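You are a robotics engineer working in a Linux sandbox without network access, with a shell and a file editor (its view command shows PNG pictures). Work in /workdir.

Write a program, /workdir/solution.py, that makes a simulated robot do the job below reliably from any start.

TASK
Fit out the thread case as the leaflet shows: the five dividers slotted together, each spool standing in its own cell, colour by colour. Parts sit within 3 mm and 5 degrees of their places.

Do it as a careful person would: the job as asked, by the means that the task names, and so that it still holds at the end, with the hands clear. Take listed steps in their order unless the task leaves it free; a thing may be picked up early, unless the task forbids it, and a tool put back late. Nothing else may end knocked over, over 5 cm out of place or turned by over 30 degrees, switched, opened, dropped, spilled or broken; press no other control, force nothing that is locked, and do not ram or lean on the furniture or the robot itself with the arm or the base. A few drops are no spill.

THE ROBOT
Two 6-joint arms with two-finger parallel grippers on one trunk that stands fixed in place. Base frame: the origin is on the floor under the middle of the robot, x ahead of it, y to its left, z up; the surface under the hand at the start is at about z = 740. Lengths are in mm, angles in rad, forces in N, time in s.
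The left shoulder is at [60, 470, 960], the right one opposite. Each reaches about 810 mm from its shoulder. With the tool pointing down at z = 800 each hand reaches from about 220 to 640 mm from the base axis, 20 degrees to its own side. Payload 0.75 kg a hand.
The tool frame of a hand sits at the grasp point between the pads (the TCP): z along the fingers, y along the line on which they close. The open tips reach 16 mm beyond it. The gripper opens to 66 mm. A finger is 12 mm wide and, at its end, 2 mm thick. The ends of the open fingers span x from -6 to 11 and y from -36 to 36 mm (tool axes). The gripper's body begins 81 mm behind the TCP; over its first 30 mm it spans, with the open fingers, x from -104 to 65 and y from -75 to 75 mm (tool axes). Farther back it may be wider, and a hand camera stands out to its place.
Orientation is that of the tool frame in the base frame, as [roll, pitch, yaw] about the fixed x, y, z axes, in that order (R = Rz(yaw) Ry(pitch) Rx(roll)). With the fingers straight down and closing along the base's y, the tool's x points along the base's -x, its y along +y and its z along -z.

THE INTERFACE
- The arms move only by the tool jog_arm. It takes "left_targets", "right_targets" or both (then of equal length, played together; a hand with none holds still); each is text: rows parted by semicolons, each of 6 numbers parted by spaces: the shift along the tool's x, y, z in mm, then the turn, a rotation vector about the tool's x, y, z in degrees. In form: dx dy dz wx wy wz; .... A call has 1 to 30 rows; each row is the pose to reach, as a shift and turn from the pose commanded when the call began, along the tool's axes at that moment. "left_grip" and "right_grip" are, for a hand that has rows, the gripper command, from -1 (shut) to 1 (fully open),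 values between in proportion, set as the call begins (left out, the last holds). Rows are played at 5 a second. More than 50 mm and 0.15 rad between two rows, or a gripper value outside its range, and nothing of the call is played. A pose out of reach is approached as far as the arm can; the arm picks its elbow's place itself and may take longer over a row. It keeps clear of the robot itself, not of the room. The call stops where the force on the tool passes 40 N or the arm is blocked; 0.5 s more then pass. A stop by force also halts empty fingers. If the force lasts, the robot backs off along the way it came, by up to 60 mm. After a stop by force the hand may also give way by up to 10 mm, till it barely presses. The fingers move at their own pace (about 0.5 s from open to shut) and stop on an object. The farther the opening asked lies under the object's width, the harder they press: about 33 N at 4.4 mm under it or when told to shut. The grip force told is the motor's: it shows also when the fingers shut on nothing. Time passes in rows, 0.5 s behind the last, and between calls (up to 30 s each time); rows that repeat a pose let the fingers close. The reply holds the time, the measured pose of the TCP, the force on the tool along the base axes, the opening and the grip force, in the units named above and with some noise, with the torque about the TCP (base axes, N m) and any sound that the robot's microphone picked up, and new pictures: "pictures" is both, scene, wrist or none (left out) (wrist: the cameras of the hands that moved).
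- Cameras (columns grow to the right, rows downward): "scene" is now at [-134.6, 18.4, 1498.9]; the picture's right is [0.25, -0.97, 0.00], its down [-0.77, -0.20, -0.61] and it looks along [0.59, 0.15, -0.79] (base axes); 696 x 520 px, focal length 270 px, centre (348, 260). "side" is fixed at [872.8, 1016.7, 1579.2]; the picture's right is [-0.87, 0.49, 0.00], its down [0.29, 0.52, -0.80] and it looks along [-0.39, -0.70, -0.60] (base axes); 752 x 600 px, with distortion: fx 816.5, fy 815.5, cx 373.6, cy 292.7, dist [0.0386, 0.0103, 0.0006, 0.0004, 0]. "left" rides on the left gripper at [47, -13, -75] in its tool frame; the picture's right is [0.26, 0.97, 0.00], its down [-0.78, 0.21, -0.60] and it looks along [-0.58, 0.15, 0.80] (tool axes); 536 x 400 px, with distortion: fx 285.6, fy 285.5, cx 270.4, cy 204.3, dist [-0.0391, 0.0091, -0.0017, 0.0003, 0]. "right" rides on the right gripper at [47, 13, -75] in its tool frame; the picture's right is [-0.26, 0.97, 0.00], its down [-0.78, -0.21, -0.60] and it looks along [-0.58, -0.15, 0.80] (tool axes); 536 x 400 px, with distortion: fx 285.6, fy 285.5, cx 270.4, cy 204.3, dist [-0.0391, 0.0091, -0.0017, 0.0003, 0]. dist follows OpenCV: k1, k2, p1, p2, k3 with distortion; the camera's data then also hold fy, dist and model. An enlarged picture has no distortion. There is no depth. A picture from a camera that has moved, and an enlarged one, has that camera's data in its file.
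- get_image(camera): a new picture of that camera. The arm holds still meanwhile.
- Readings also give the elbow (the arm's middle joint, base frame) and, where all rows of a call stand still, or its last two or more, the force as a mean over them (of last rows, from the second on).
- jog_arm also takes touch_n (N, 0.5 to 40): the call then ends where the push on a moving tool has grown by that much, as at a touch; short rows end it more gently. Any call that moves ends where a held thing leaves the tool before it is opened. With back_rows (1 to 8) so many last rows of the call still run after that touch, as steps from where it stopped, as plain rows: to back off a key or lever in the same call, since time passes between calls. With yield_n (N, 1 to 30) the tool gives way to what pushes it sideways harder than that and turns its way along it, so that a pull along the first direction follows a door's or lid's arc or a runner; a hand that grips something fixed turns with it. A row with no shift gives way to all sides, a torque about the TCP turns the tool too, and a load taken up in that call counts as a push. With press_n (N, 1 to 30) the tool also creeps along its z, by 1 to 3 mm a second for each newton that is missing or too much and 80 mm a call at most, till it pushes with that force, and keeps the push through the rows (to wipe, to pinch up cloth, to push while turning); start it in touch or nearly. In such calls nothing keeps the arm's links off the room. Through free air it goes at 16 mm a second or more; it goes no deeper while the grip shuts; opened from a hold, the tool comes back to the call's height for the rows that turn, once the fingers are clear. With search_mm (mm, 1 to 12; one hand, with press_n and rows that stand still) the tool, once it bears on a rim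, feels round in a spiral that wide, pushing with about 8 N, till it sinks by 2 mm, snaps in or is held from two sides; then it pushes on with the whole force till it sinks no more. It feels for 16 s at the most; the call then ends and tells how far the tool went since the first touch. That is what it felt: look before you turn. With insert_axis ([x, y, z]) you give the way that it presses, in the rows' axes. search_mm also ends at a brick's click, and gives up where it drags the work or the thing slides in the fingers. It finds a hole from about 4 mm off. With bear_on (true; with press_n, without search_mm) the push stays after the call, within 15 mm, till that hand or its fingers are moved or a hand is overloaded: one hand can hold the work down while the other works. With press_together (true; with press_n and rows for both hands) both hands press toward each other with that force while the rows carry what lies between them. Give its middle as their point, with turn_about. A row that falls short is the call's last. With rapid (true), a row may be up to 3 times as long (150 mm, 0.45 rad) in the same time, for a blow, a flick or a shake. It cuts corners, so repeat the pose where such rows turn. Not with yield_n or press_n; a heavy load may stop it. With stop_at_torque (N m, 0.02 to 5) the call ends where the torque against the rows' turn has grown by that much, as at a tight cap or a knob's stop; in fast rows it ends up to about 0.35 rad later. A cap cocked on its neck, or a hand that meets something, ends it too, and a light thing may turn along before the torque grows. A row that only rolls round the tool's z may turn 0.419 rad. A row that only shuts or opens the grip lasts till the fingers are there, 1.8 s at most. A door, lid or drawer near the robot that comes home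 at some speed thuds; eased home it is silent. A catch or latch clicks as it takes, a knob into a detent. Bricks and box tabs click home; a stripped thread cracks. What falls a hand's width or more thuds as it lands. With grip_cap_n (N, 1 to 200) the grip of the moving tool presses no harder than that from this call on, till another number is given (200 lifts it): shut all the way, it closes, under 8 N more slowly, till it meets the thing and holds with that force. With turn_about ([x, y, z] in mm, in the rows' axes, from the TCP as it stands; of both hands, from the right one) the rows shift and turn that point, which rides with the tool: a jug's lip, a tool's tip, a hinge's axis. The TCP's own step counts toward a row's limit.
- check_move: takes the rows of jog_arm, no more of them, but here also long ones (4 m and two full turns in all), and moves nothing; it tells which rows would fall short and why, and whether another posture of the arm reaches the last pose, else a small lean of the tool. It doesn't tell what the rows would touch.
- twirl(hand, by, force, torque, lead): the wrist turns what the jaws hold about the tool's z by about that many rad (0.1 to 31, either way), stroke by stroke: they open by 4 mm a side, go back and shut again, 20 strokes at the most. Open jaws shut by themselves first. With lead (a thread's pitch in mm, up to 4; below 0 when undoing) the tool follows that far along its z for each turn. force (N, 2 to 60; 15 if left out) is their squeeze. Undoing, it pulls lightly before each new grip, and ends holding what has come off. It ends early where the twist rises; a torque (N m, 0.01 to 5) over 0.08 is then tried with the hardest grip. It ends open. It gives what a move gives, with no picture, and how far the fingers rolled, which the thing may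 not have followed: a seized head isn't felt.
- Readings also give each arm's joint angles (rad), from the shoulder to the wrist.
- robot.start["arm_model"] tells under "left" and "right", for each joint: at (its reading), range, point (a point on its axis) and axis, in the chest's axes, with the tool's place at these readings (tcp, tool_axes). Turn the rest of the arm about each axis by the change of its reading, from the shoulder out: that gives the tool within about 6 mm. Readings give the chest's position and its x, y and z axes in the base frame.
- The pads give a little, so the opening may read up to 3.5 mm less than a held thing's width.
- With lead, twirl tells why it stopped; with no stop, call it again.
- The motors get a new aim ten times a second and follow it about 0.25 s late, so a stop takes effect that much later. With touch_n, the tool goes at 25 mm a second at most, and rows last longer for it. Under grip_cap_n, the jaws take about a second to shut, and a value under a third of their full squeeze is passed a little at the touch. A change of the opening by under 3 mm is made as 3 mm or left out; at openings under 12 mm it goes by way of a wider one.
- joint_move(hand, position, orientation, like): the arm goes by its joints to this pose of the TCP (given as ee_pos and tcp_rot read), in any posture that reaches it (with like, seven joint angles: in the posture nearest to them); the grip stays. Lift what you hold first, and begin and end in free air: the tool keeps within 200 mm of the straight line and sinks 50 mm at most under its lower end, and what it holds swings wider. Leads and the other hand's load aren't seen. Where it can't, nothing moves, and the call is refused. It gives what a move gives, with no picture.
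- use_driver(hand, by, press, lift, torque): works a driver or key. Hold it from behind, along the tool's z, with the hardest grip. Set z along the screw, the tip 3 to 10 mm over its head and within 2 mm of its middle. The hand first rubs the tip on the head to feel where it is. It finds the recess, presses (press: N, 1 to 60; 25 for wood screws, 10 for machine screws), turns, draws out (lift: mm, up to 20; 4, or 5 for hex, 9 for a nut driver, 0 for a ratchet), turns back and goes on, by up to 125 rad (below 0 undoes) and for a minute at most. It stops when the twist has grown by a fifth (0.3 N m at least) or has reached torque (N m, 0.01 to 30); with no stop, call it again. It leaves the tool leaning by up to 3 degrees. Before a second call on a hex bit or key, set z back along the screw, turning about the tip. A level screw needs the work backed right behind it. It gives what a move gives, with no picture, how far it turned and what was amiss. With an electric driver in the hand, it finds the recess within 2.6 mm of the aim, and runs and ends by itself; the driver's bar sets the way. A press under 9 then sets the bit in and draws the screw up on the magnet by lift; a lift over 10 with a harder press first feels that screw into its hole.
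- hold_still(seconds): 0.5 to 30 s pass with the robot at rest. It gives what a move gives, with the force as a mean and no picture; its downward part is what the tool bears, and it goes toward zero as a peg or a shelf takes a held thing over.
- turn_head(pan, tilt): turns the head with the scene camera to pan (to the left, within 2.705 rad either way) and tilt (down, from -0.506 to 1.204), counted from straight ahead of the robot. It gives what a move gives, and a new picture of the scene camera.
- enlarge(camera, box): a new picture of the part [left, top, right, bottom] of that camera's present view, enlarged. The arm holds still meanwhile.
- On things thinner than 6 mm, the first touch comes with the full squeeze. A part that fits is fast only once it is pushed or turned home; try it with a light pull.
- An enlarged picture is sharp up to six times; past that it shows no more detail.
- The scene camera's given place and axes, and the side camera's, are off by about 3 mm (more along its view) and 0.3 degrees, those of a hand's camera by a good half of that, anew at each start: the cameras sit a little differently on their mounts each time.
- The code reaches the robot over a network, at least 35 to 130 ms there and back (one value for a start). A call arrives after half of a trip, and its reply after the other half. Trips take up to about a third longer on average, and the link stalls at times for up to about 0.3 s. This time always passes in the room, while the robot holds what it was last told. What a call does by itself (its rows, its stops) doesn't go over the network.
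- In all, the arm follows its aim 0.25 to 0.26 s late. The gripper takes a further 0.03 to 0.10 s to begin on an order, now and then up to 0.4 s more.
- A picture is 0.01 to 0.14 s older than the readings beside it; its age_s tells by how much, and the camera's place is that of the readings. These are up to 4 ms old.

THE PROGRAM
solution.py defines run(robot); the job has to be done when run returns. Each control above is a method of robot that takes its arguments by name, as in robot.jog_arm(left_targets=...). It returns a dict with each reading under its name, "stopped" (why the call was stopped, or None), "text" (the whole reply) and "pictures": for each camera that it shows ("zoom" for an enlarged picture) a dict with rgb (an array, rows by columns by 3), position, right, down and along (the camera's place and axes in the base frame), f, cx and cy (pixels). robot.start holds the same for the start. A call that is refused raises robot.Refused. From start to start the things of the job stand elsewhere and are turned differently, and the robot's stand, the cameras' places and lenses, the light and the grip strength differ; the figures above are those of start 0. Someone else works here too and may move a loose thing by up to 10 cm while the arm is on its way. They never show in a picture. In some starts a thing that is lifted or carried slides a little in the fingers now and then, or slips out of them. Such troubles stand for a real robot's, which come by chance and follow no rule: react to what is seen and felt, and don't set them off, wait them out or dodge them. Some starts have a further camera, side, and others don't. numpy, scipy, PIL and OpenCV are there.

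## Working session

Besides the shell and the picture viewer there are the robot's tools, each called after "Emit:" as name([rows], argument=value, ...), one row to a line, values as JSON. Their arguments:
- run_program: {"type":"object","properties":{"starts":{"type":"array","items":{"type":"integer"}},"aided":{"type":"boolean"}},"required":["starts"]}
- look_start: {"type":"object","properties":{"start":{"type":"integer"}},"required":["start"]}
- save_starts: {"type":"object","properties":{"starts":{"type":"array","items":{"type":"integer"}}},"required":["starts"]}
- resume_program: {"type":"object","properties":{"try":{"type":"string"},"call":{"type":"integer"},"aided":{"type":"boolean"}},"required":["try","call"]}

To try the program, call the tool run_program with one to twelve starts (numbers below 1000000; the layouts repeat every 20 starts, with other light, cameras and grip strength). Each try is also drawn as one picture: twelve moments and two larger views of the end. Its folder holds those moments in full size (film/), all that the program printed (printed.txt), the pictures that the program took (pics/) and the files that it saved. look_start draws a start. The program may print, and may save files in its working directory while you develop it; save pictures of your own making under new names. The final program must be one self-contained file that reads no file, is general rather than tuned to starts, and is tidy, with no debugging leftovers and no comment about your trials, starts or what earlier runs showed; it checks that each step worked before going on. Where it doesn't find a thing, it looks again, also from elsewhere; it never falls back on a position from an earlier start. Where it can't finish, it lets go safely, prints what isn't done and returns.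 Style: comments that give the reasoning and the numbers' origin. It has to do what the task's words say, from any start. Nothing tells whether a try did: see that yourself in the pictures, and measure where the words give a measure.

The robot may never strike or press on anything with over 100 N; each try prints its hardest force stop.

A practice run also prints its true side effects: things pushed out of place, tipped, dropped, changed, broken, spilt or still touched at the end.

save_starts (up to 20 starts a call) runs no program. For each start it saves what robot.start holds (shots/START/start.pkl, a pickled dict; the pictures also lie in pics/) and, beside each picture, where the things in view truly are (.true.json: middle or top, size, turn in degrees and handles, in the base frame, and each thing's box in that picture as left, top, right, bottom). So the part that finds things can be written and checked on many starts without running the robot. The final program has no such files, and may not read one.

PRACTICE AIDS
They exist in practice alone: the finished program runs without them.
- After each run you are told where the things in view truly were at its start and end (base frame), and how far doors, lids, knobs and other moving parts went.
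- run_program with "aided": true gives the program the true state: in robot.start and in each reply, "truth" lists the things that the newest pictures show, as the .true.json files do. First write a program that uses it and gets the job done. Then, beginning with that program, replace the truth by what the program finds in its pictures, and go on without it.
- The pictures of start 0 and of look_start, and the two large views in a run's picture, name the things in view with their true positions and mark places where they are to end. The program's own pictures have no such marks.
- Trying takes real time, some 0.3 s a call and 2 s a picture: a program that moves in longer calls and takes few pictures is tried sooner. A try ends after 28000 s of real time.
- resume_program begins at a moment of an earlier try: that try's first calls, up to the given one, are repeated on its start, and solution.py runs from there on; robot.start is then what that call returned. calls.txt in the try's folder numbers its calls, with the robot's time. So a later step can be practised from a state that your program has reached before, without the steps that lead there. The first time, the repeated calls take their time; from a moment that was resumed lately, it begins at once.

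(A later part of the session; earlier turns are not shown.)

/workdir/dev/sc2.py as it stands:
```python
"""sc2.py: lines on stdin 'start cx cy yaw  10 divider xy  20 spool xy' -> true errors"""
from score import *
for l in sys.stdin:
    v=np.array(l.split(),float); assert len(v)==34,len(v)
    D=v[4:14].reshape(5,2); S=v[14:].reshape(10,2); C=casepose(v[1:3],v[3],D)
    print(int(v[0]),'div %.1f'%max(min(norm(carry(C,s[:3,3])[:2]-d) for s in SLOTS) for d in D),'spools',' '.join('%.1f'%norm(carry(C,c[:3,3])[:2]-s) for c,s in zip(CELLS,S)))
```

View /workdir/v/a.png

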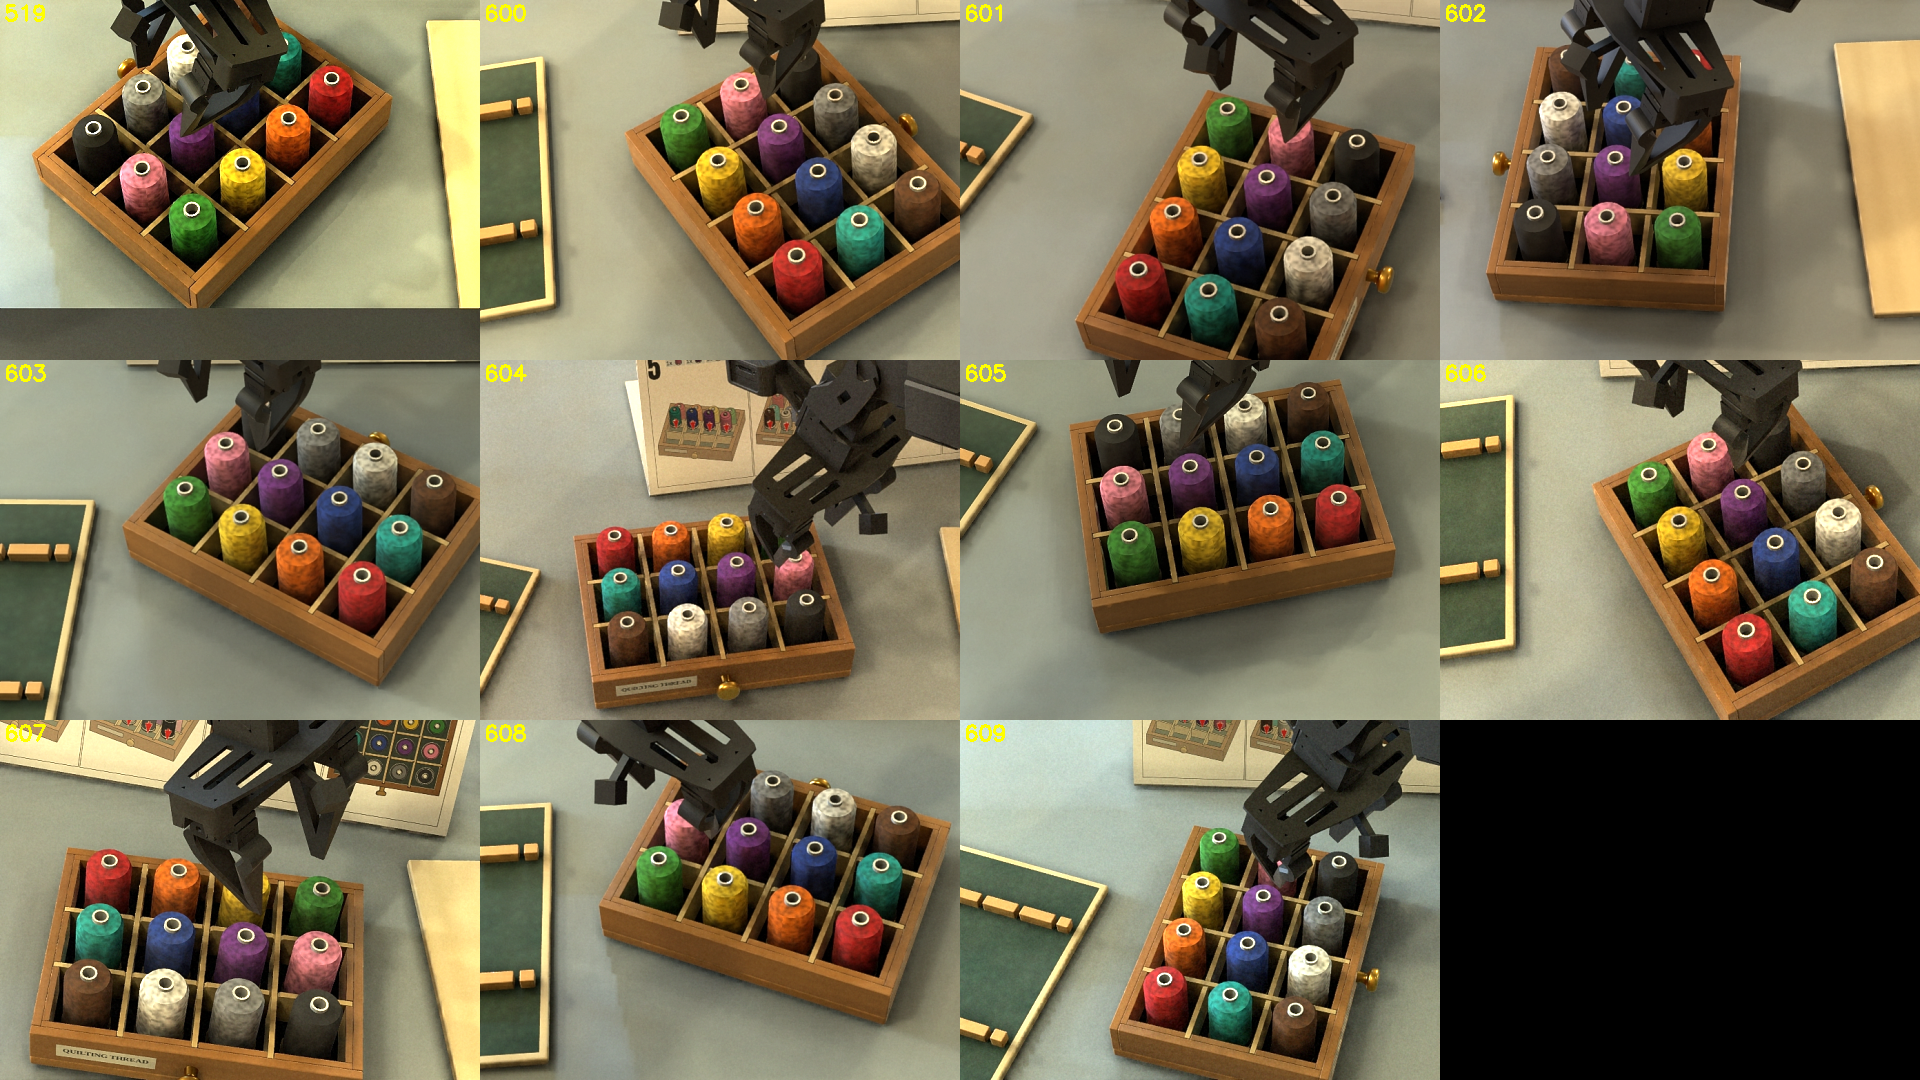

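```bash
cd /workdir; for d in runs/029_*; do echo "$d: $(cat $d/printed.txt | tr '\n' '|' | cut -c1-300)"; done; cat dev/ends.py
```

```text
runs/029_start519: 
runs/029_start600: While trying to stand the orange spool in its cell: the orange spool is not where it was expected|
runs/029_start601: While trying to stand the red spool in its cell: the red spool is not where it was expected|While trying to stand the orange spool in its cell: the right arm was stopped (stopped in row 6 (right hand): the held thing left the tool; the commanded pose is now the measured one)|
runs/029_start602: While trying to stand the red spool in its cell: the red spool is not where it was expected|
runs/029_start603: 
runs/029_start604: While trying to stand the brown spool in its cell: the brown spool is not where it was expected|
runs/029_start605: 
runs/029_start606: 
runs/029_start607: 
runs/029_start608: 
runs/029_start609: 
import sys,glob,cv2,os,numpy as np
for f in glob.glob('/workdir/v/*.png'): os.remove(f)
ims=[]
for d in sorted(glob.glob('/workdir/runs/%s_*'%sys.argv[1])):
    fs=sorted(glob.glob(d+'/pics/*_zoom.png'),key=lambda f:int(os.path.basename(f).split('_')[0]))
    im=cv2.imread(fs[-1]); im=cv2.resize(im,(480,360),interpolation=cv2.INTER_AREA); im=np.clip(im*(115/np.median(im)),0,255).astype(np.uint8)
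    cv2.putText(im,d.split('start')[-1],(4,20),0,.7,(0,255,255),2); ims.append(im)
while len(ims)%4: ims.append(0*ims[0])
cv2.imwrite('/workdir/v/a.png',np.vstack([np.hstack(ims[i:i+4]) for i in range(0,len(ims),4)]))
```

View /workdir/runs/029_start603/film.png

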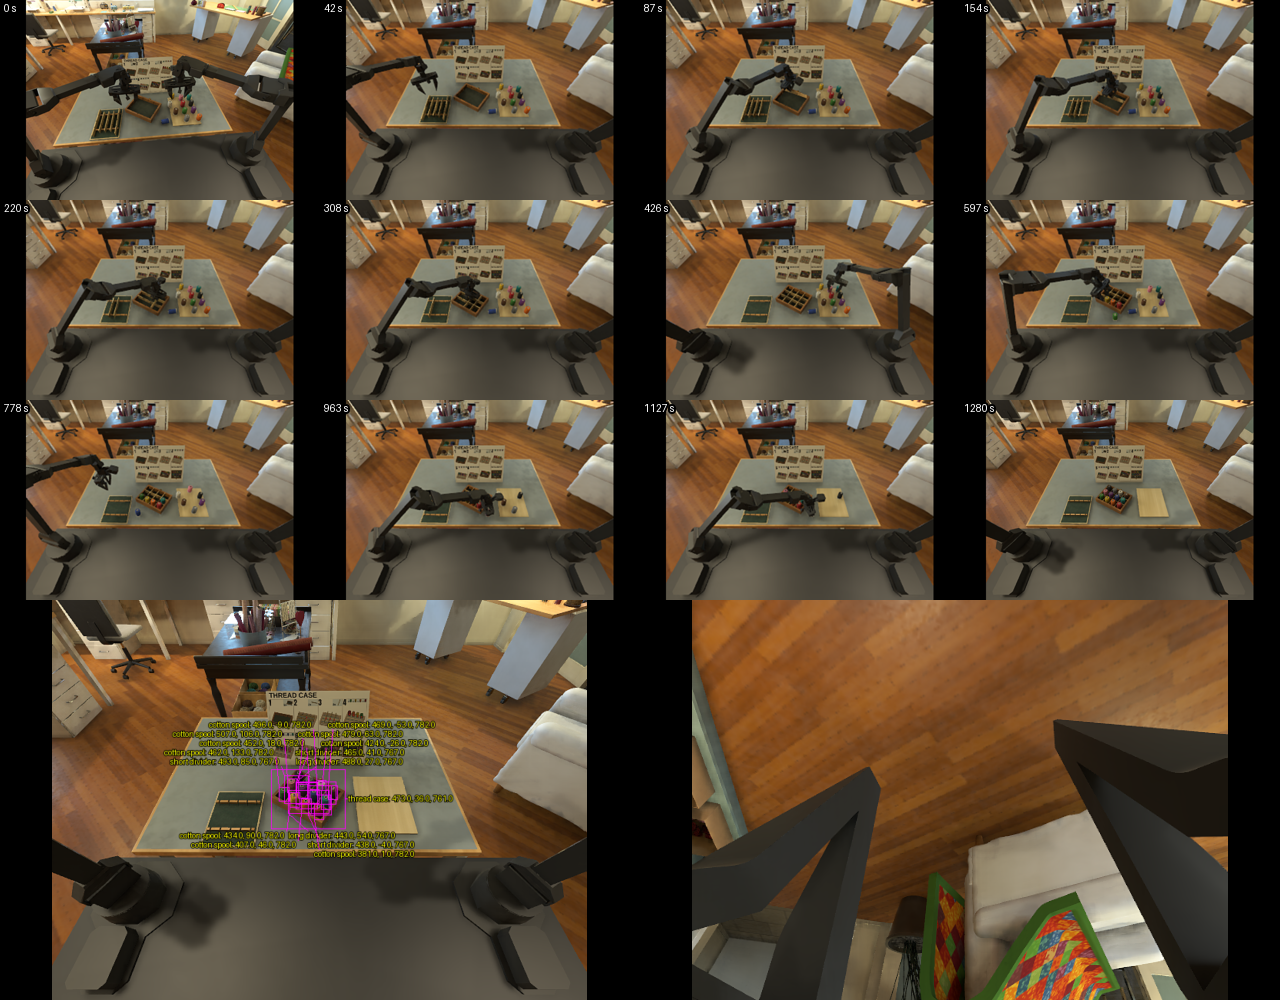

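```bash
cd /workdir; cmp solution.py dev/sol_026.py && echo same; ls runs/029_start603/film
```

```text
same
00_0s.png
01_42s.png
02_87s.png
03_154s.png
04_220s.png
05_308s.png
06_426s.png
07_597s.png
08_778s.png
09_963s.png
10_1127s.png
11_1280s.png
```

Emit:
run_program(starts=[610,611,612,613,614,615,616,617,618,619])

```text
start 610: the program ran to its end; ended at 1011 s after 755 calls; force stops 0; side effects: none; picture: runs/030_start610/film.png
truly, at the start (base frame, mm): thread case middle [377.0, -7.0, 761.0], turned -174.0 degrees; long divider middle [306.0, 387.0, 763.0], turned -1.0 degrees; long divider middle [304.0, 243.0, 763.0], turned -1.0 degrees; short divider middle [305.0, 351.0, 763.0], turned -1.0 degrees; short divider middle [305.0, 315.0, 763.0], turned -1.0 degrees; short divider middle [304.0, 279.0, 763.0], turned -1.0 degrees; cotton spool middle [383.0, -256.0, 778.0], turned -88.0 degrees; cotton spool middle [249.0, -329.0, 778.0], turned -88.0 degrees; cotton spool middle [455.0, -152.0, 778.0], turned -108.0 degrees; cotton spool middle [315.0, -259.0, 778.0], turned -88.0 degrees; cotton spool middle [542.0, -314.0, 757.0], turned 103.0 degrees; cotton spool middle [216.0, -110.0, 757.0], turned -168.0 degrees; cotton spool middle [317.0, -327.0, 778.0], turned -88.0 degrees; cotton spool middle [451.0, -254.0, 778.0], turned -88.0 degrees; cotton spool middle [313.0, -191.0, 778.0], turned -88.0 degrees; cotton spool middle [381.0, -188.0, 778.0], turned -88.0 degrees
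truly, at the end (base frame, mm): thread case middle [375.0, 1.0, 761.0], turned -175.0 degrees; long divider middle [373.0, 18.0, 767.0], turned -174.0 degrees; long divider middle [378.0, -33.0, 767.0], turned 5.0 degrees; short divider middle [324.0, -13.0, 767.0], turned -84.0 degrees; short divider middle [375.0, -7.0, 767.0], turned -85.0 degrees; short divider middle [427.0, -3.0, 767.0], turned -84.0 degrees; cotton spool middle [458.0, -52.0, 782.0], turned -3.0 degrees; cotton spool middle [405.0, -56.0, 782.0], turned 178.0 degrees; cotton spool middle [355.0, -62.0, 782.0], turned 7.0 degrees; cotton spool middle [302.0, -67.0, 782.0], turned 27.0 degrees; cotton spool middle [453.0, 1.0, 782.0], turned -102.0 degrees; cotton spool middle [402.0, -4.0, 782.0], turned -82.0 degrees; cotton spool middle [350.0, -10.0, 782.0], turned 46.0 degrees; cotton spool middle [299.0, -15.0, 782.0], turned 107.0 degrees; cotton spool middle [449.0, 53.0, 782.0], turned 27.0 degrees; cotton spool middle [397.0, 48.0, 782.0], turned 27.0 degrees

start 611: the program ran to its end; ended at 915 s after 713 calls; force stops 0; side effects: none; picture: runs/030_start611/film.png
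truly, at the start (base frame, mm): thread case middle [393.0, 34.0, 761.0], turned -167.0 degrees; long divider middle [451.0, 431.0, 763.0], turned -18.0 degrees; long divider middle [405.0, 294.0, 763.0], turned -18.0 degrees; short divider middle [439.0, 397.0, 763.0], turned -18.0 degrees; short divider middle [428.0, 362.0, 763.0], turned -18.0 degrees; short divider middle [417.0, 328.0, 763.0], turned -18.0 degrees; cotton spool middle [461.0, -255.0, 778.0], turned 133.0 degrees; cotton spool middle [315.0, -354.0, 778.0], turned -156.0 degrees; cotton spool middle [496.0, -187.0, 778.0], turned -84.0 degrees; cotton spool middle [368.0, -268.0, 778.0], turned -84.0 degrees; cotton spool middle [676.0, -256.0, 770.0], turned -53.0 degrees; cotton spool middle [298.0, -181.0, 778.0], turned -68.0 degrees; cotton spool middle [375.0, -336.0, 778.0], turned -84.0 degrees; cotton spool middle [539.0, -251.0, 778.0], turned 172.0 degrees; cotton spool middle [361.0, -200.0, 778.0], turned -84.0 degrees; cotton spool middle [429.0, -193.0, 778.0], turned -84.0 degrees
truly, at the end (base frame, mm): thread case middle [389.0, 41.0, 761.0], turned -167.0 degrees; long divider middle [385.0, 58.0, 767.0], turned 13.0 degrees; long divider middle [397.0, 7.0, 767.0], turned 13.0 degrees; short divider middle [341.0, 20.0, 767.0], turned -77.0 degrees; short divider middle [391.0, 32.0, 767.0], turned -77.0 degrees; short divider middle [442.0, 44.0, 767.0], turned -77.0 degrees; cotton spool middle [478.0, -1.0, 782.0], turned -105.0 degrees; cotton spool middle [428.0, -13.0, 782.0], turned -33.0 degrees; cotton spool middle [378.0, -23.0, 782.0], turned -52.0 degrees; cotton spool middle [326.0, -37.0, 782.0], turned 39.0 degrees; cotton spool middle [466.0, 50.0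, 782.0], turned -11.0 degrees; cotton spool middle [417.0, 38.0, 782.0], turned 35.0 degrees; cotton spool middle [366.0, 27.0, 782.0], turned 29.0 degrees; cotton spool middle [316.0, 15.0, 782.0], turned -66.0 degrees; cotton spool middle [456.0, 100.0, 782.0], turned -141.0 degrees; cotton spool middle [406.0, 89.0, 782.0], turned 48.0 degrees
While trying to stand the grey spool in its cell: the right arm was stopped (stopped in row 5 (right hand): the held thing left the tool; the commanded pose is now the measured one)

start 612: the program ran to its end; ended at 1194 s after 844 calls; force stops 0; side effects: none; picture: runs/030_start612/film.png
truly, at the start (base frame, mm): thread case middle [432.0, 97.0, 761.0], turned 80.0 degrees; long divider middle [417.0, 478.0, 763.0], turned 6.0 degrees; long divider middle [434.0, 335.0, 763.0], turned 6.0 degrees; short divider middle [421.0, 442.0, 763.0], turned 6.0 degrees; short divider middle [425.0, 406.0, 763.0], turned 6.0 degrees; short divider middle [429.0, 370.0, 763.0], turned 6.0 degrees; cotton spool middle [484.0, -193.0, 778.0], turned -86.0 degrees; cotton spool middle [338.0, -265.0, 778.0], turned 50.0 degrees; cotton spool middle [583.0, -113.0, 778.0], turned -31.0 degrees; cotton spool middle [416.0, -198.0, 778.0], turned -86.0 degrees; cotton spool middle [663.0, -232.0, 770.0], turned -180.0 degrees; cotton spool middle [324.0, -136.0, 778.0], turned 112.0 degrees; cotton spool middle [424.0, -287.0, 778.0], turned 171.0 degrees; cotton spool middle [552.0, -189.0, 778.0], turned -86.0 degrees; cotton spool middle [412.0, -130.0, 778.0], turned -86.0 degrees; cotton spool middle [480.0, -125.0, 778.0], turned -86.0 degrees
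truly, at the end (base frame, mm): thread case middle [428.0, 100.0, 761.0], turned 79.0 degrees; long divider middle [393.0, 106.0, 767.0], turned -101.0 degrees; long divider middle [444.0, 96.0, 767.0], turned -101.0 degrees; short divider middle [429.0, 152.0, 767.0], turned -11.0 degrees; short divider middle [419.0, 101.0, 767.0], turned -11.0 degrees; short divider middle [409.0, 51.0, 767.0], turned -11.0 degrees; cotton spool middle [352.0, 35.0, 782.0], turned -17.0 degrees; cotton spool middle [363.0, 86.0, 782.0], turned 149.0 degrees; cotton spool middle [374.0, 137.0, 782.0], turned 18.0 degrees; cotton spool middle [384.0, 187.0, 782.0], turned 103.0 degrees; cotton spool middle [404.0, 24.0, 782.0], turned -171.0 degrees; cotton spool middle [414.0, 76.0, 782.0], turned 32.0 degrees; cotton spool middle [424.0, 127.0, 782.0], turned -176.0 degrees; cotton spool middle [435.0, 177.0, 782.0], turned -53.0 degrees; cotton spool middle [455.0, 16.0, 782.0], turned 3.0 degrees; cotton spool middle [465.0, 65.0, 782.0], turned -27.0 degrees
While trying to stand the pink spool in its cell: the right arm was stopped (stopped in row 8 (right hand): the held thing left the tool; the commanded pose is now the measured one)
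While trying to stand the black spool in its cell: the black spool is not where it was expected

start 613: the program ran to its end; ended at 1626 s after 1115 calls; force stops 0; side effects: none; picture: runs/030_start613/film.png
truly, at the start (base frame, mm): thread case middle [343.0, -87.0, 761.0], turned -8.0 degrees; long divider middle [427.0, 314.0, 763.0], turned -35.0 degrees; long divider middle [345.0, 196.0, 763.0], turned -35.0 degrees; short divider middle [406.0, 284.0, 763.0], turned -35.0 degrees; short divider middle [386.0, 255.0, 763.0], turned -35.0 degrees; short divider middle [365.0, 225.0, 763.0], turned -35.0 degrees; cotton spool middle [384.0, -350.0, 778.0], turned -90.0 degrees; cotton spool middle [220.0, -507.0, 757.0], turned 5.0 degrees; cotton spool middle [539.0, -310.0, 757.0], turned 79.0 degrees; cotton spool middle [316.0, -350.0, 778.0], turned -90.0 degrees; cotton spool middle [544.0, -384.0, 770.0], turned -89.0 degrees; cotton spool middle [248.0, -282.0, 778.0], turned -90.0 degrees; cotton spool middle [316.0, -418.0, 778.0], turned -90.0 degrees; cotton spool middle [448.0, -386.0, 778.0], turned -2.0 degrees; cotton spool middle [316.0, -282.0, 778.0], turned -90.0 degrees; cotton spool middle [384.0, -282.0, 778.0], turned -90.0 degrees
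truly, at the end (base frame, mm): thread case middle [377.0, -70.0, 761.0], turned -8.0 degrees; long divider middle [375.0, -87.0, 767.0], turned -8.0 degrees; long divider middle [382.0, -35.0, 767.0], turned -8.0 degrees; short divider middle [327.0, -54.0, 767.0], turned -98.0 degrees; short divider middle [378.0, -61.0, 767.0], turned -98.0 degrees; short divider middle [430.0, -68.0, 767.0], turned -98.0 degrees; cotton spool middle [308.0, 2.0, 782.0], turned 2.0 degrees; cotton spool middle [360.0, -5.0, 782.0], turned -76.0 degrees; cotton spool middle [412.0, -14.0, 782.0], turned 9.0 degrees; cotton spool middle [464.0, -21.0, 782.0], turned 22.0 degrees; cotton spool middle [301.0, -51.0, 782.0], turned 153.0 degrees; cotton spool middle [352.0, -57.0, 782.0], turned -119.0 degrees; cotton spool middle [404.0, -66.0, 782.0], turned 121.0 degrees; cotton spool middle [455.0, -72.0, 782.0], turned 100.0 degrees; cotton spool middle [293.0, -101.0, 782.0], turned 133.0 degrees; cotton spool middle [345.0, -109.0, 782.0], turned -88.0 degrees
While trying to slot in long divider 1: the left arm was stopped (stopped in row 9 (left hand): the held thing left the tool; the commanded pose is now the measured one)
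While trying to slot in long divider 1: the long divider cannot be taken as it lies
While trying to stand the brown spool in its cell: the right arm was stopped (stopped in row 6 (right hand): the held thing left the tool; the commanded pose is now the measured one)

start 614: the program ran to its end; ended at 1744 s after 928 calls; force stops 0; side effects: case blue on the floor; picture: runs/030_start614/film.png
truly, at the start (base frame, mm): thread case middle [513.0, -46.0, 761.0], turned -179.0 degrees; long divider middle [512.0, 324.0, 763.0], turned -18.0 degrees; long divider middle [468.0, 187.0, 763.0], turned -18.0 degrees; short divider middle [501.0, 289.0, 763.0], turned -18.0 degrees; short divider middle [490.0, 255.0, 763.0], turned -18.0 degrees; short divider middle [479.0, 221.0, 763.0], turned -18.0 degrees; cotton spool middle [484.0, -350.0, 778.0], turned -90.0 degrees; cotton spool middle [323.0, -421.0, 778.0], turned -136.0 degrees; cotton spool middle [543.0, -247.0, 778.0], turned 129.0 degrees; cotton spool middle [416.0, -350.0, 778.0], turned -90.0 degrees; cotton spool middle [740.0, -302.0, 770.0], turned 7.0 degrees; cotton spool middle [348.0, -282.0, 778.0], turned -90.0 degrees; cotton spool middle [416.0, -418.0, 778.0], turned -90.0 degrees; cotton spool middle [552.0, -350.0, 778.0], turned -90.0 degrees; cotton spool middle [416.0, -282.0, 778.0], turned -90.0 degrees; cotton spool middle [484.0, -282.0, 778.0], turned -90.0 degrees
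truly, at the end (base frame, mm): thread case middle [475.0, -37.0, 761.0], turned -170.0 degrees; long divider middle [472.0, -20.0, 767.0], turned 10.0 degrees; long divider middle [481.0, -71.0, 767.0], turned 10.0 degrees; short divider middle [426.0, -55.0, 767.0], turned -80.0 degrees; short divider middle [477.0, -46.0, 767.0], turned -80.0 degrees; short divider middle [528.0, -37.0, 767.0], turned -80.0 degrees; cotton spool middle [562.0, -85.0, 782.0], turned 46.0 degrees; cotton spool middle [510.0, -93.0, 782.0], turned -16.0 degrees; cotton spool middle [460.0, -102.0, 782.0], turned -111.0 degrees; cotton spool middle [408.0, -110.0, 782.0], turned 80.0 degrees; cotton spool middle [553.0, -33.0, 782.0], turned 78.0 degrees; cotton spool middle [202.0, -371.0, 17.0], turned -131.0 degrees; cotton spool middle [416.0, -418.0, 778.0], turned -90.0 degrees; cotton spool middle [552.0, -350.0, 778.0], turned -90.0 degrees; cotton spool middle [416.0, -282.0, 778.0], turned -90.0 degrees; cotton spool middle [484.0, -282.0, 778.0], turned -90.0 degrees
While trying to stand the blue spool in its cell: the right arm was stopped (stopped in row 6 (right hand): the held thing left the tool; the commanded pose is now the measured one)
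While trying to stand the blue spool in its cell: the blue spool is not to be found
While trying to stand the blue spool in its cell: the blue spool is not to be found
While trying to stand the blue spool in its cell: the blue spool is not to be found
While trying to stand the blue spool in its cell: the blue spool is not to be found
While trying to stand the blue spool in its cell: the blue spool is not to be found
While trying to stand the blue spool in its cell: the blue spool is not to be found
While trying to stand the blue spool in its cell: the blue spool is not to be found
While trying to stand the blue spool in its cell: the blue spool is not to be found
While trying to stand the blue spool in its cell: the blue spool is not to be found
Not done: stand the blue spool in its cell; stand the purple spool in its cell; stand the pink spool in its cell; stand the brown spool in its cell; stand the white spool in its cell; stand the grey spool in its cell; stand the black spool in its cell; check the case

start 615: the program ran to its end; ended at 1014 s after 757 calls; force stops 0; side effects: none; picture: runs/030_start615/film.png
truly, at the start (base frame, mm): thread case middle [392.0, -45.0, 761.0], turned -174.0 degrees; long divider middle [424.0, 351.0, 763.0], turned 4.0 degrees; long divider middle [435.0, 207.0, 763.0], turned 4.0 degrees; short divider middle [427.0, 315.0, 763.0], turned 4.0 degrees; short divider middle [429.0, 279.0, 763.0], turned 4.0 degrees; short divider middle [432.0, 243.0, 763.0], turned 4.0 degrees; cotton spool middle [434.0, -306.0, 778.0], turned -91.0 degrees; cotton spool middle [213.0, -367.0, 757.0], turned 81.0 degrees; cotton spool middle [535.0, -216.0, 778.0], turned -24.0 degrees; cotton spool middle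 [366.0, -305.0, 778.0], turned -91.0 degrees; cotton spool middle [501.0, -375.0, 778.0], turned -91.0 degrees; cotton spool middle [273.0, -203.0, 778.0], turned -129.0 degrees; cotton spool middle [365.0, -373.0, 778.0], turned -91.0 degrees; cotton spool middle [510.0, -283.0, 778.0], turned -92.0 degrees; cotton spool middle [367.0, -237.0, 778.0], turned -91.0 degrees; cotton spool middle [435.0, -238.0, 778.0], turned -91.0 degrees
truly, at the end (base frame, mm): thread case middle [399.0, -33.0, 761.0], turned -174.0 degrees; long divider middle [397.0, -16.0, 767.0], turned 6.0 degrees; long divider middle [403.0, -68.0, 767.0], turned 6.0 degrees; short divider middle [348.0, -47.0, 767.0], turned -84.0 degrees; short divider middle [400.0, -42.0, 767.0], turned -84.0 degrees; short divider middle [452.0, -36.0, 767.0], turned -84.0 degrees; cotton spool middle [484.0, -85.0, 782.0], turned 26.0 degrees; cotton spool middle [431.0, -91.0, 782.0], turned -118.0 degrees; cotton spool middle [380.0, -96.0, 782.0], turned -7.0 degrees; cotton spool middle [328.0, -102.0, 782.0], turned 105.0 degrees; cotton spool middle [477.0, -33.0, 782.0], turned 75.0 degrees; cotton spool middle [425.0, -39.0, 782.0], turned -43.0 degrees; cotton spool middle [374.0, -45.0, 782.0], turned 85.0 degrees; cotton spool middle [323.0, -50.0, 782.0], turned 34.0 degrees; cotton spool middle [471.0, 17.0, 782.0], turned 26.0 degrees; cotton spool middle [420.0, 12.0, 782.0], turned 16.0 degrees
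While trying to slot in long divider 1: the case is not where it was expected

start 616: the program ran to its end; ended at 1091 s after 830 calls; force stops 0; side effects: none; picture: runs/030_start616/film.png
truly, at the start (base frame, mm): thread case middle [370.0, -17.0, 761.0], turned 31.0 degrees; long divider middle [357.0, 341.0, 763.0], turned -18.0 degrees; long divider middle [311.0, 205.0, 763.0], turned -18.0 degrees; short divider middle [345.0, 307.0, 763.0], turned -18.0 degrees; short divider middle [334.0, 273.0, 763.0], turned -18.0 degrees; short divider middle [323.0, 239.0, 763.0], turned -18.0 degrees; cotton spool middle [380.0, -303.0, 778.0], turned -93.0 degrees; cotton spool middle [241.0, -365.0, 778.0], turned -93.0 degrees; cotton spool middle [451.0, -238.0, 778.0], turned -93.0 degrees; cotton spool middle [312.0, -300.0, 778.0], turned -93.0 degrees; cotton spool middle [605.0, -352.0, 770.0], turned 4.0 degrees; cotton spool middle [215.0, -225.0, 778.0], turned -12.0 degrees; cotton spool middle [309.0, -368.0, 778.0], turned -93.0 degrees; cotton spool middle [448.0, -306.0, 778.0], turned -93.0 degrees; cotton spool middle [315.0, -232.0, 778.0], turned -93.0 degrees; cotton spool middle [383.0, -235.0, 778.0], turned -93.0 degrees
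truly, at the end (base frame, mm): thread case middle [395.0, -5.0, 761.0], turned 22.0 degrees; long divider middle [382.0, 28.0, 767.0], turned -158.0 degrees; long divider middle [401.0, -20.0, 767.0], turned 22.0 degrees; short divider middle [343.0, -15.0, 767.0], turned -68.0 degrees; short divider middle [392.0, 4.0, 767.0], turned -68.0 degrees; short divider middle [440.0, 23.0, 767.0], turned -69.0 degrees; cotton spool middle [299.0, 23.0, 782.0], turned 40.0 degrees; cotton spool middle [348.0, 44.0, 782.0], turned -171.0 degrees; cotton spool middle [398.0, 62.0, 782.0], turned -131.0 degrees; cotton spool middle [446.0, 81.0, 782.0], turned -171.0 degrees; cotton spool middle [318.0, -26.0, 782.0], turned 106.0 degrees; cotton spool middle [366.0, -5.0, 782.0], turned 160.0 degrees; cotton spool middle [416.0, 13.0, 782.0], turned 49.0 degrees; cotton spool middle [464.0, 32.0, 782.0], turned 49.0 degrees; cotton spool middle [339.0, -73.0, 782.0], turned 39.0 degrees; cotton spool middle [388.0, -54.0, 782.0], turned 119.0 degrees
While trying to slot in long divider 2: the long divider is not right down

start 617: the program ran to its end; ended at 987 s after 702 calls; force stops 0; side effects: none; picture: runs/030_start617/film.png
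truly, at the start (base frame, mm): thread case middle [372.0, 8.0, 761.0], turned 23.0 degrees; long divider middle [391.0, 350.0, 763.0], turned -13.0 degrees; long divider middle [359.0, 210.0, 763.0], turned -13.0 degrees; short divider middle [383.0, 315.0, 763.0], turned -13.0 degrees; short divider middle [375.0, 280.0, 763.0], turned -13.0 degrees; short divider middle [367.0, 245.0, 763.0], turned -13.0 degrees; cotton spool middle [382.0, -306.0, 778.0], turned -90.0 degrees; cotton spool middle [235.0, -400.0, 778.0], turned 104.0 degrees; cotton spool middle [473.0, -210.0, 778.0], turned 74.0 degrees; cotton spool middle [314.0, -306.0, 778.0], turned -90.0 degrees; cotton spool middle [450.0, -374.0, 778.0], turned -90.0 degrees; cotton spool middle [225.0, -203.0, 778.0], turned -36.0 degrees; cotton spool middle [314.0, -374.0, 778.0], turned -90.0 degrees; cotton spool middle [460.0, -297.0, 778.0], turned 17.0 degrees; cotton spool middle [314.0, -238.0, 778.0], turned -90.0 degrees; cotton spool middle [382.0, -238.0, 778.0], turned -90.0 degrees
truly, at the end (base frame, mm): thread case middle [405.0, 17.0, 761.0], turned 4.0 degrees; long divider middle [402.0, 52.0, 767.0], turned -175.0 degrees; long divider middle [406.0, 0.0, 767.0], turned 4.0 degrees; short divider middle [352.0, 22.0, 767.0], turned -85.0 degrees; short divider middle [404.0, 26.0, 767.0], turned -85.0 degrees; short divider middle [456.0, 30.0, 767.0], turned -85.0 degrees; cotton spool middle [322.0, 71.0, 782.0], turned 24.0 degrees; cotton spool middle [374.0, 76.0, 782.0], turned 28.0 degrees; cotton spool middle [427.0, 80.0, 782.0], turned 178.0 degrees; cotton spool middle [479.0, 82.0, 782.0], turned -56.0 degrees; cotton spool middle [327.0, 19.0, 782.0], turned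 74.0 degrees; cotton spool middle [379.0, 24.0, 782.0], turned -152.0 degrees; cotton spool middle [431.0, 27.0, 782.0], turned 25.0 degrees; cotton spool middle [484.0, 32.0, 782.0], turned 141.0 degrees; cotton spool middle [330.0, -32.0, 782.0], turned 25.0 degrees; cotton spool middle [381.0, -28.0, 782.0], turned 14.0 degrees

start 618: the program ran to its end; ended at 1174 s after 830 calls; force stops 0; side effects: none; picture: runs/030_start618/film.png
truly, at the start (base frame, mm): thread case middle [445.0, 21.0, 761.0], turned -93.0 degrees; long divider middle [463.0, 361.0, 763.0], turned -12.0 degrees; long divider middle [432.0, 220.0, 763.0], turned -12.0 degrees; short divider middle [455.0, 326.0, 763.0], turned -12.0 degrees; short divider middle [447.0, 291.0, 763.0], turned -12.0 degrees; short divider middle [440.0, 255.0, 763.0], turned -12.0 degrees; cotton spool middle [434.0, -250.0, 778.0], turned -90.0 degrees; cotton spool middle [298.0, -318.0, 778.0], turned -90.0 degrees; cotton spool middle [590.0, -165.0, 757.0], turned -95.0 degrees; cotton spool middle [366.0, -250.0, 778.0], turned -90.0 degrees; cotton spool middle [697.0, -245.0, 770.0], turned 126.0 degrees; cotton spool middle [289.0, -152.0, 778.0], turned 24.0 degrees; cotton spool middle [393.0, -309.0, 778.0], turned -141.0 degrees; cotton spool middle [502.0, -250.0, 778.0], turned -90.0 degrees; cotton spool middle [366.0, -182.0, 778.0], turned -90.0 degrees; cotton spool middle [434.0, -182.0, 778.0], turned -90.0 degrees
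truly, at the end (base frame, mm): thread case middle [416.0, 50.0, 761.0], turned -93.0 degrees; long divider middle [399.0, 51.0, 767.0], turned -93.0 degrees; long divider middle [451.0, 49.0, 767.0], turned -93.0 degrees; short divider middle [427.0, 102.0, 767.0], turned -3.0 degrees; short divider middle [425.0, 50.0, 767.0], turned -3.0 degrees; short divider middle [423.0, -2.0, 767.0], turned -3.0 degrees; cotton spool middle [481.0, 124.0, 782.0], turned 16.0 degrees; cotton spool middle [477.0, 74.0, 782.0], turned -72.0 degrees; cotton spool middle [475.0, 22.0, 782.0], turned -143.0 degrees; cotton spool middle [473.0, -30.0, 782.0], turned 18.0 degrees; cotton spool middle [428.0, 128.0, 782.0], turned -58.0 degrees; cotton spool middle [426.0, 75.0, 782.0], turned 131.0 degrees; cotton spool middle [424.0, 25.0, 782.0], turned -14.0 degrees; cotton spool middle [422.0, -27.0, 782.0], turned 18.0 degrees; cotton spool middle [375.0, 131.0, 782.0], turned 18.0 degrees; cotton spool middle [374.0, 77.0, 782.0], turned 18.0 degrees

start 619: the program ran to its end; ended at 922 s after 713 calls; force stops 0; side effects: none; picture: runs/030_start619/film.png
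truly, at the start (base frame, mm): thread case middle [363.0, 41.0, 761.0], turned 138.0 degrees; long divider middle [408.0, 433.0, 763.0], turned -7.0 degrees; long divider middle [390.0, 290.0, 763.0], turned -7.0 degrees; short divider middle [404.0, 397.0, 763.0], turned -7.0 degrees; short divider middle [399.0, 362.0, 763.0], turned -7.0 degrees; short divider middle [395.0, 326.0, 763.0], turned -7.0 degrees; cotton spool middle [384.0, -250.0, 778.0], turned -90.0 degrees; cotton spool middle [248.0, -318.0, 778.0], turned -90.0 degrees; cotton spool middle [455.0, -158.0, 778.0], turned 77.0 degrees; cotton spool middle [316.0, -250.0, 778.0], turned -90.0 degrees; cotton spool middle [567.0, -302.0, 770.0], turned 121.0 degrees; cotton spool middle [227.0, -176.0, 778.0], turned -169.0 degrees; cotton spool middle [316.0, -318.0, 778.0], turned -90.0 degrees; cotton spool middle [452.0, -250.0, 778.0], turned -90.0 degrees; cotton spool middle [316.0, -182.0, 778.0], turned -90.0 degrees; cotton spool middle [384.0, -182.0, 778.0], turned -90.0 degrees
truly, at the end (base frame, mm): thread case middle [357.0, 49.0, 761.0], turned 138.0 degrees; long divider middle [368.0, 62.0, 767.0], turned -42.0 degrees; long divider middle [334.0, 23.0, 767.0], turned -42.0 degrees; short divider middle [312.0, 76.0, 767.0], turned 48.0 degrees; short divider middle [351.0, 42.0, 767.0], turned 48.0 degrees; short divider middle [390.0, 8.0, 767.0], turned -132.0 degrees; cotton spool middle [376.0, -48.0, 782.0], turned -21.0 degrees; cotton spool middle [336.0, -14.0, 782.0], turned -121.0 degrees; cotton spool middle [297.0, 21.0, 782.0], turned 146.0 degrees; cotton spool middle [258.0, 56.0, 782.0], turned -22.0 degrees; cotton spool middle [408.0, -10.0, 782.0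], turned -161.0 degrees; cotton spool middle [370.0, 25.0, 782.0], turned 59.0 degrees; cotton spool middle [331.0, 60.0, 782.0], turned 81.0 degrees; cotton spool middle [293.0, 93.0, 782.0], turned -22.0 degrees; cotton spool middle [445.0, 29.0, 782.0], turned -152.0 degrees; cotton spool middle [406.0, 65.0, 782.0], turned 38.0 degrees
While trying to stand the purple spool in its cell: the purple spool is not where it was expected
```

```bash
cd /workdir
cd dev; cat > e030.txt <<'E'
610 375 1 -175 373 18 378 -33 324 -13 375 -7 427 -3 458 -52 405 -56 355 -62 302 -67 453 1 402 -4 350 -10 299 -15 449 53 397 48
611 389 41 -167 385 58 397 7 341 20 391 32 442 44 478 -1 428 -13 378 -23 326 -37 466 50 417 38 366 27 316 15 456 100 406 89
612 428 100 79 393 106 444 96 429 152 419 101 409 51 352 35 363 86 374 137 384 187 404 24 414 76 424 127 435 177 455 16 465 65
613 377 -70 -8 375 -87 382 -35 327 -54 378 -61 430 -68 308 2 360 -5 412 -14 464 -21 301 -51 352 -57 404 -66 455 -72 293 -101 345 -109
615 399 -33 -174 397 -16 403 -68 348 -47 400 -42 452 -36 484 -85 431 -91 380 -96 328 -102 477 -33 425 -39 374 -45 323 -50 471 17 420 12
616 395 -5 22 382 28 401 -20 343 -15 392 4 440 23 299 23 348 44 398 62 446 81 318 -26 366 -5 416 13 464 32 339 -73 388 -54
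617 405 17 4 402 52 406 0 352 22 404 26 456 30 322 71 374 76 427 80 479 82 327 19 379 24 431 27 484 32 330 -32 381 -28
618 416 50 -93 399 51 451 49 427 102 425 50 423 -2 481 124 477 74 475 22 473 -30 428 128 426 75 424 25 422 -27 375 131 374 77
619 357 49 138 368 62 334 23 312 76 351 42 390 8 376 -48 336 -14 297 21 258 56 408 -10 370 25 331 60 293 93 445 29 406 65
E
python3 sc2.py < e030.txt; cd ..; wc -l runs/030_start614/calls.txt; grep -n "left the tool" runs/030_start614/calls.txt | cut -c1-200; tail -3 runs/030_start614/calls.txt | cut -c1-200; ls runs/030_start614 runs/030_start614/film
```

```text
610 div 0.9 spools 0.4 1.6 0.6 0.7 1.6 1.5 0.4 1.2 1.9 1.6
611 div 0.6 spools 1.0 0.6 1.4 1.3 1.1 0.5 0.7 1.0 1.0 1.4
612 div 0.7 spools 1.0 0.2 1.1 1.5 0.8 0.2 0.2 1.5 1.2 0.9
613 div 0.3 spools 0.9 1.0 1.2 1.5 0.7 0.8 1.4 0.7 1.3 0.5
615 div 0.5 spools 1.0 0.4 0.5 0.2 0.8 0.8 0.4 0.6 1.5 0.7
616 div 0.5 spools 0.9 1.5 1.5 1.2 1.5 1.7 0.5 0.7 0.7 1.3
617 div 0.3 spools 1.2 0.4 0.8 1.8 1.4 0.8 1.3 2.1 0.4 1.0
618 div 0.4 spools 1.5 1.2 0.9 0.6 0.6 0.9 1.1 1.2 1.8 1.2
619 div 0.7 spools 1.2 0.1 0.4 1.0 1.5 0.5 0.8 1.0 1.2 1.5
928 runs/030_start614/calls.txt
926 1737.3 s jog_arm
927 1738.1 s jog_arm
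928 1743.8 s jog_arm
runs/030_start614:
calls.txt
film
film.png
pics
printed.txt
solution.py

runs/030_start614/film:
00_0s.png
01_56s.png
02_107s.png
03_159s.png
04_250s.png
05_395s.png
06_606s.png
07_806s.png
08_1008s.png
09_1182s.png
10_1463s.png
11_1744s.png
```

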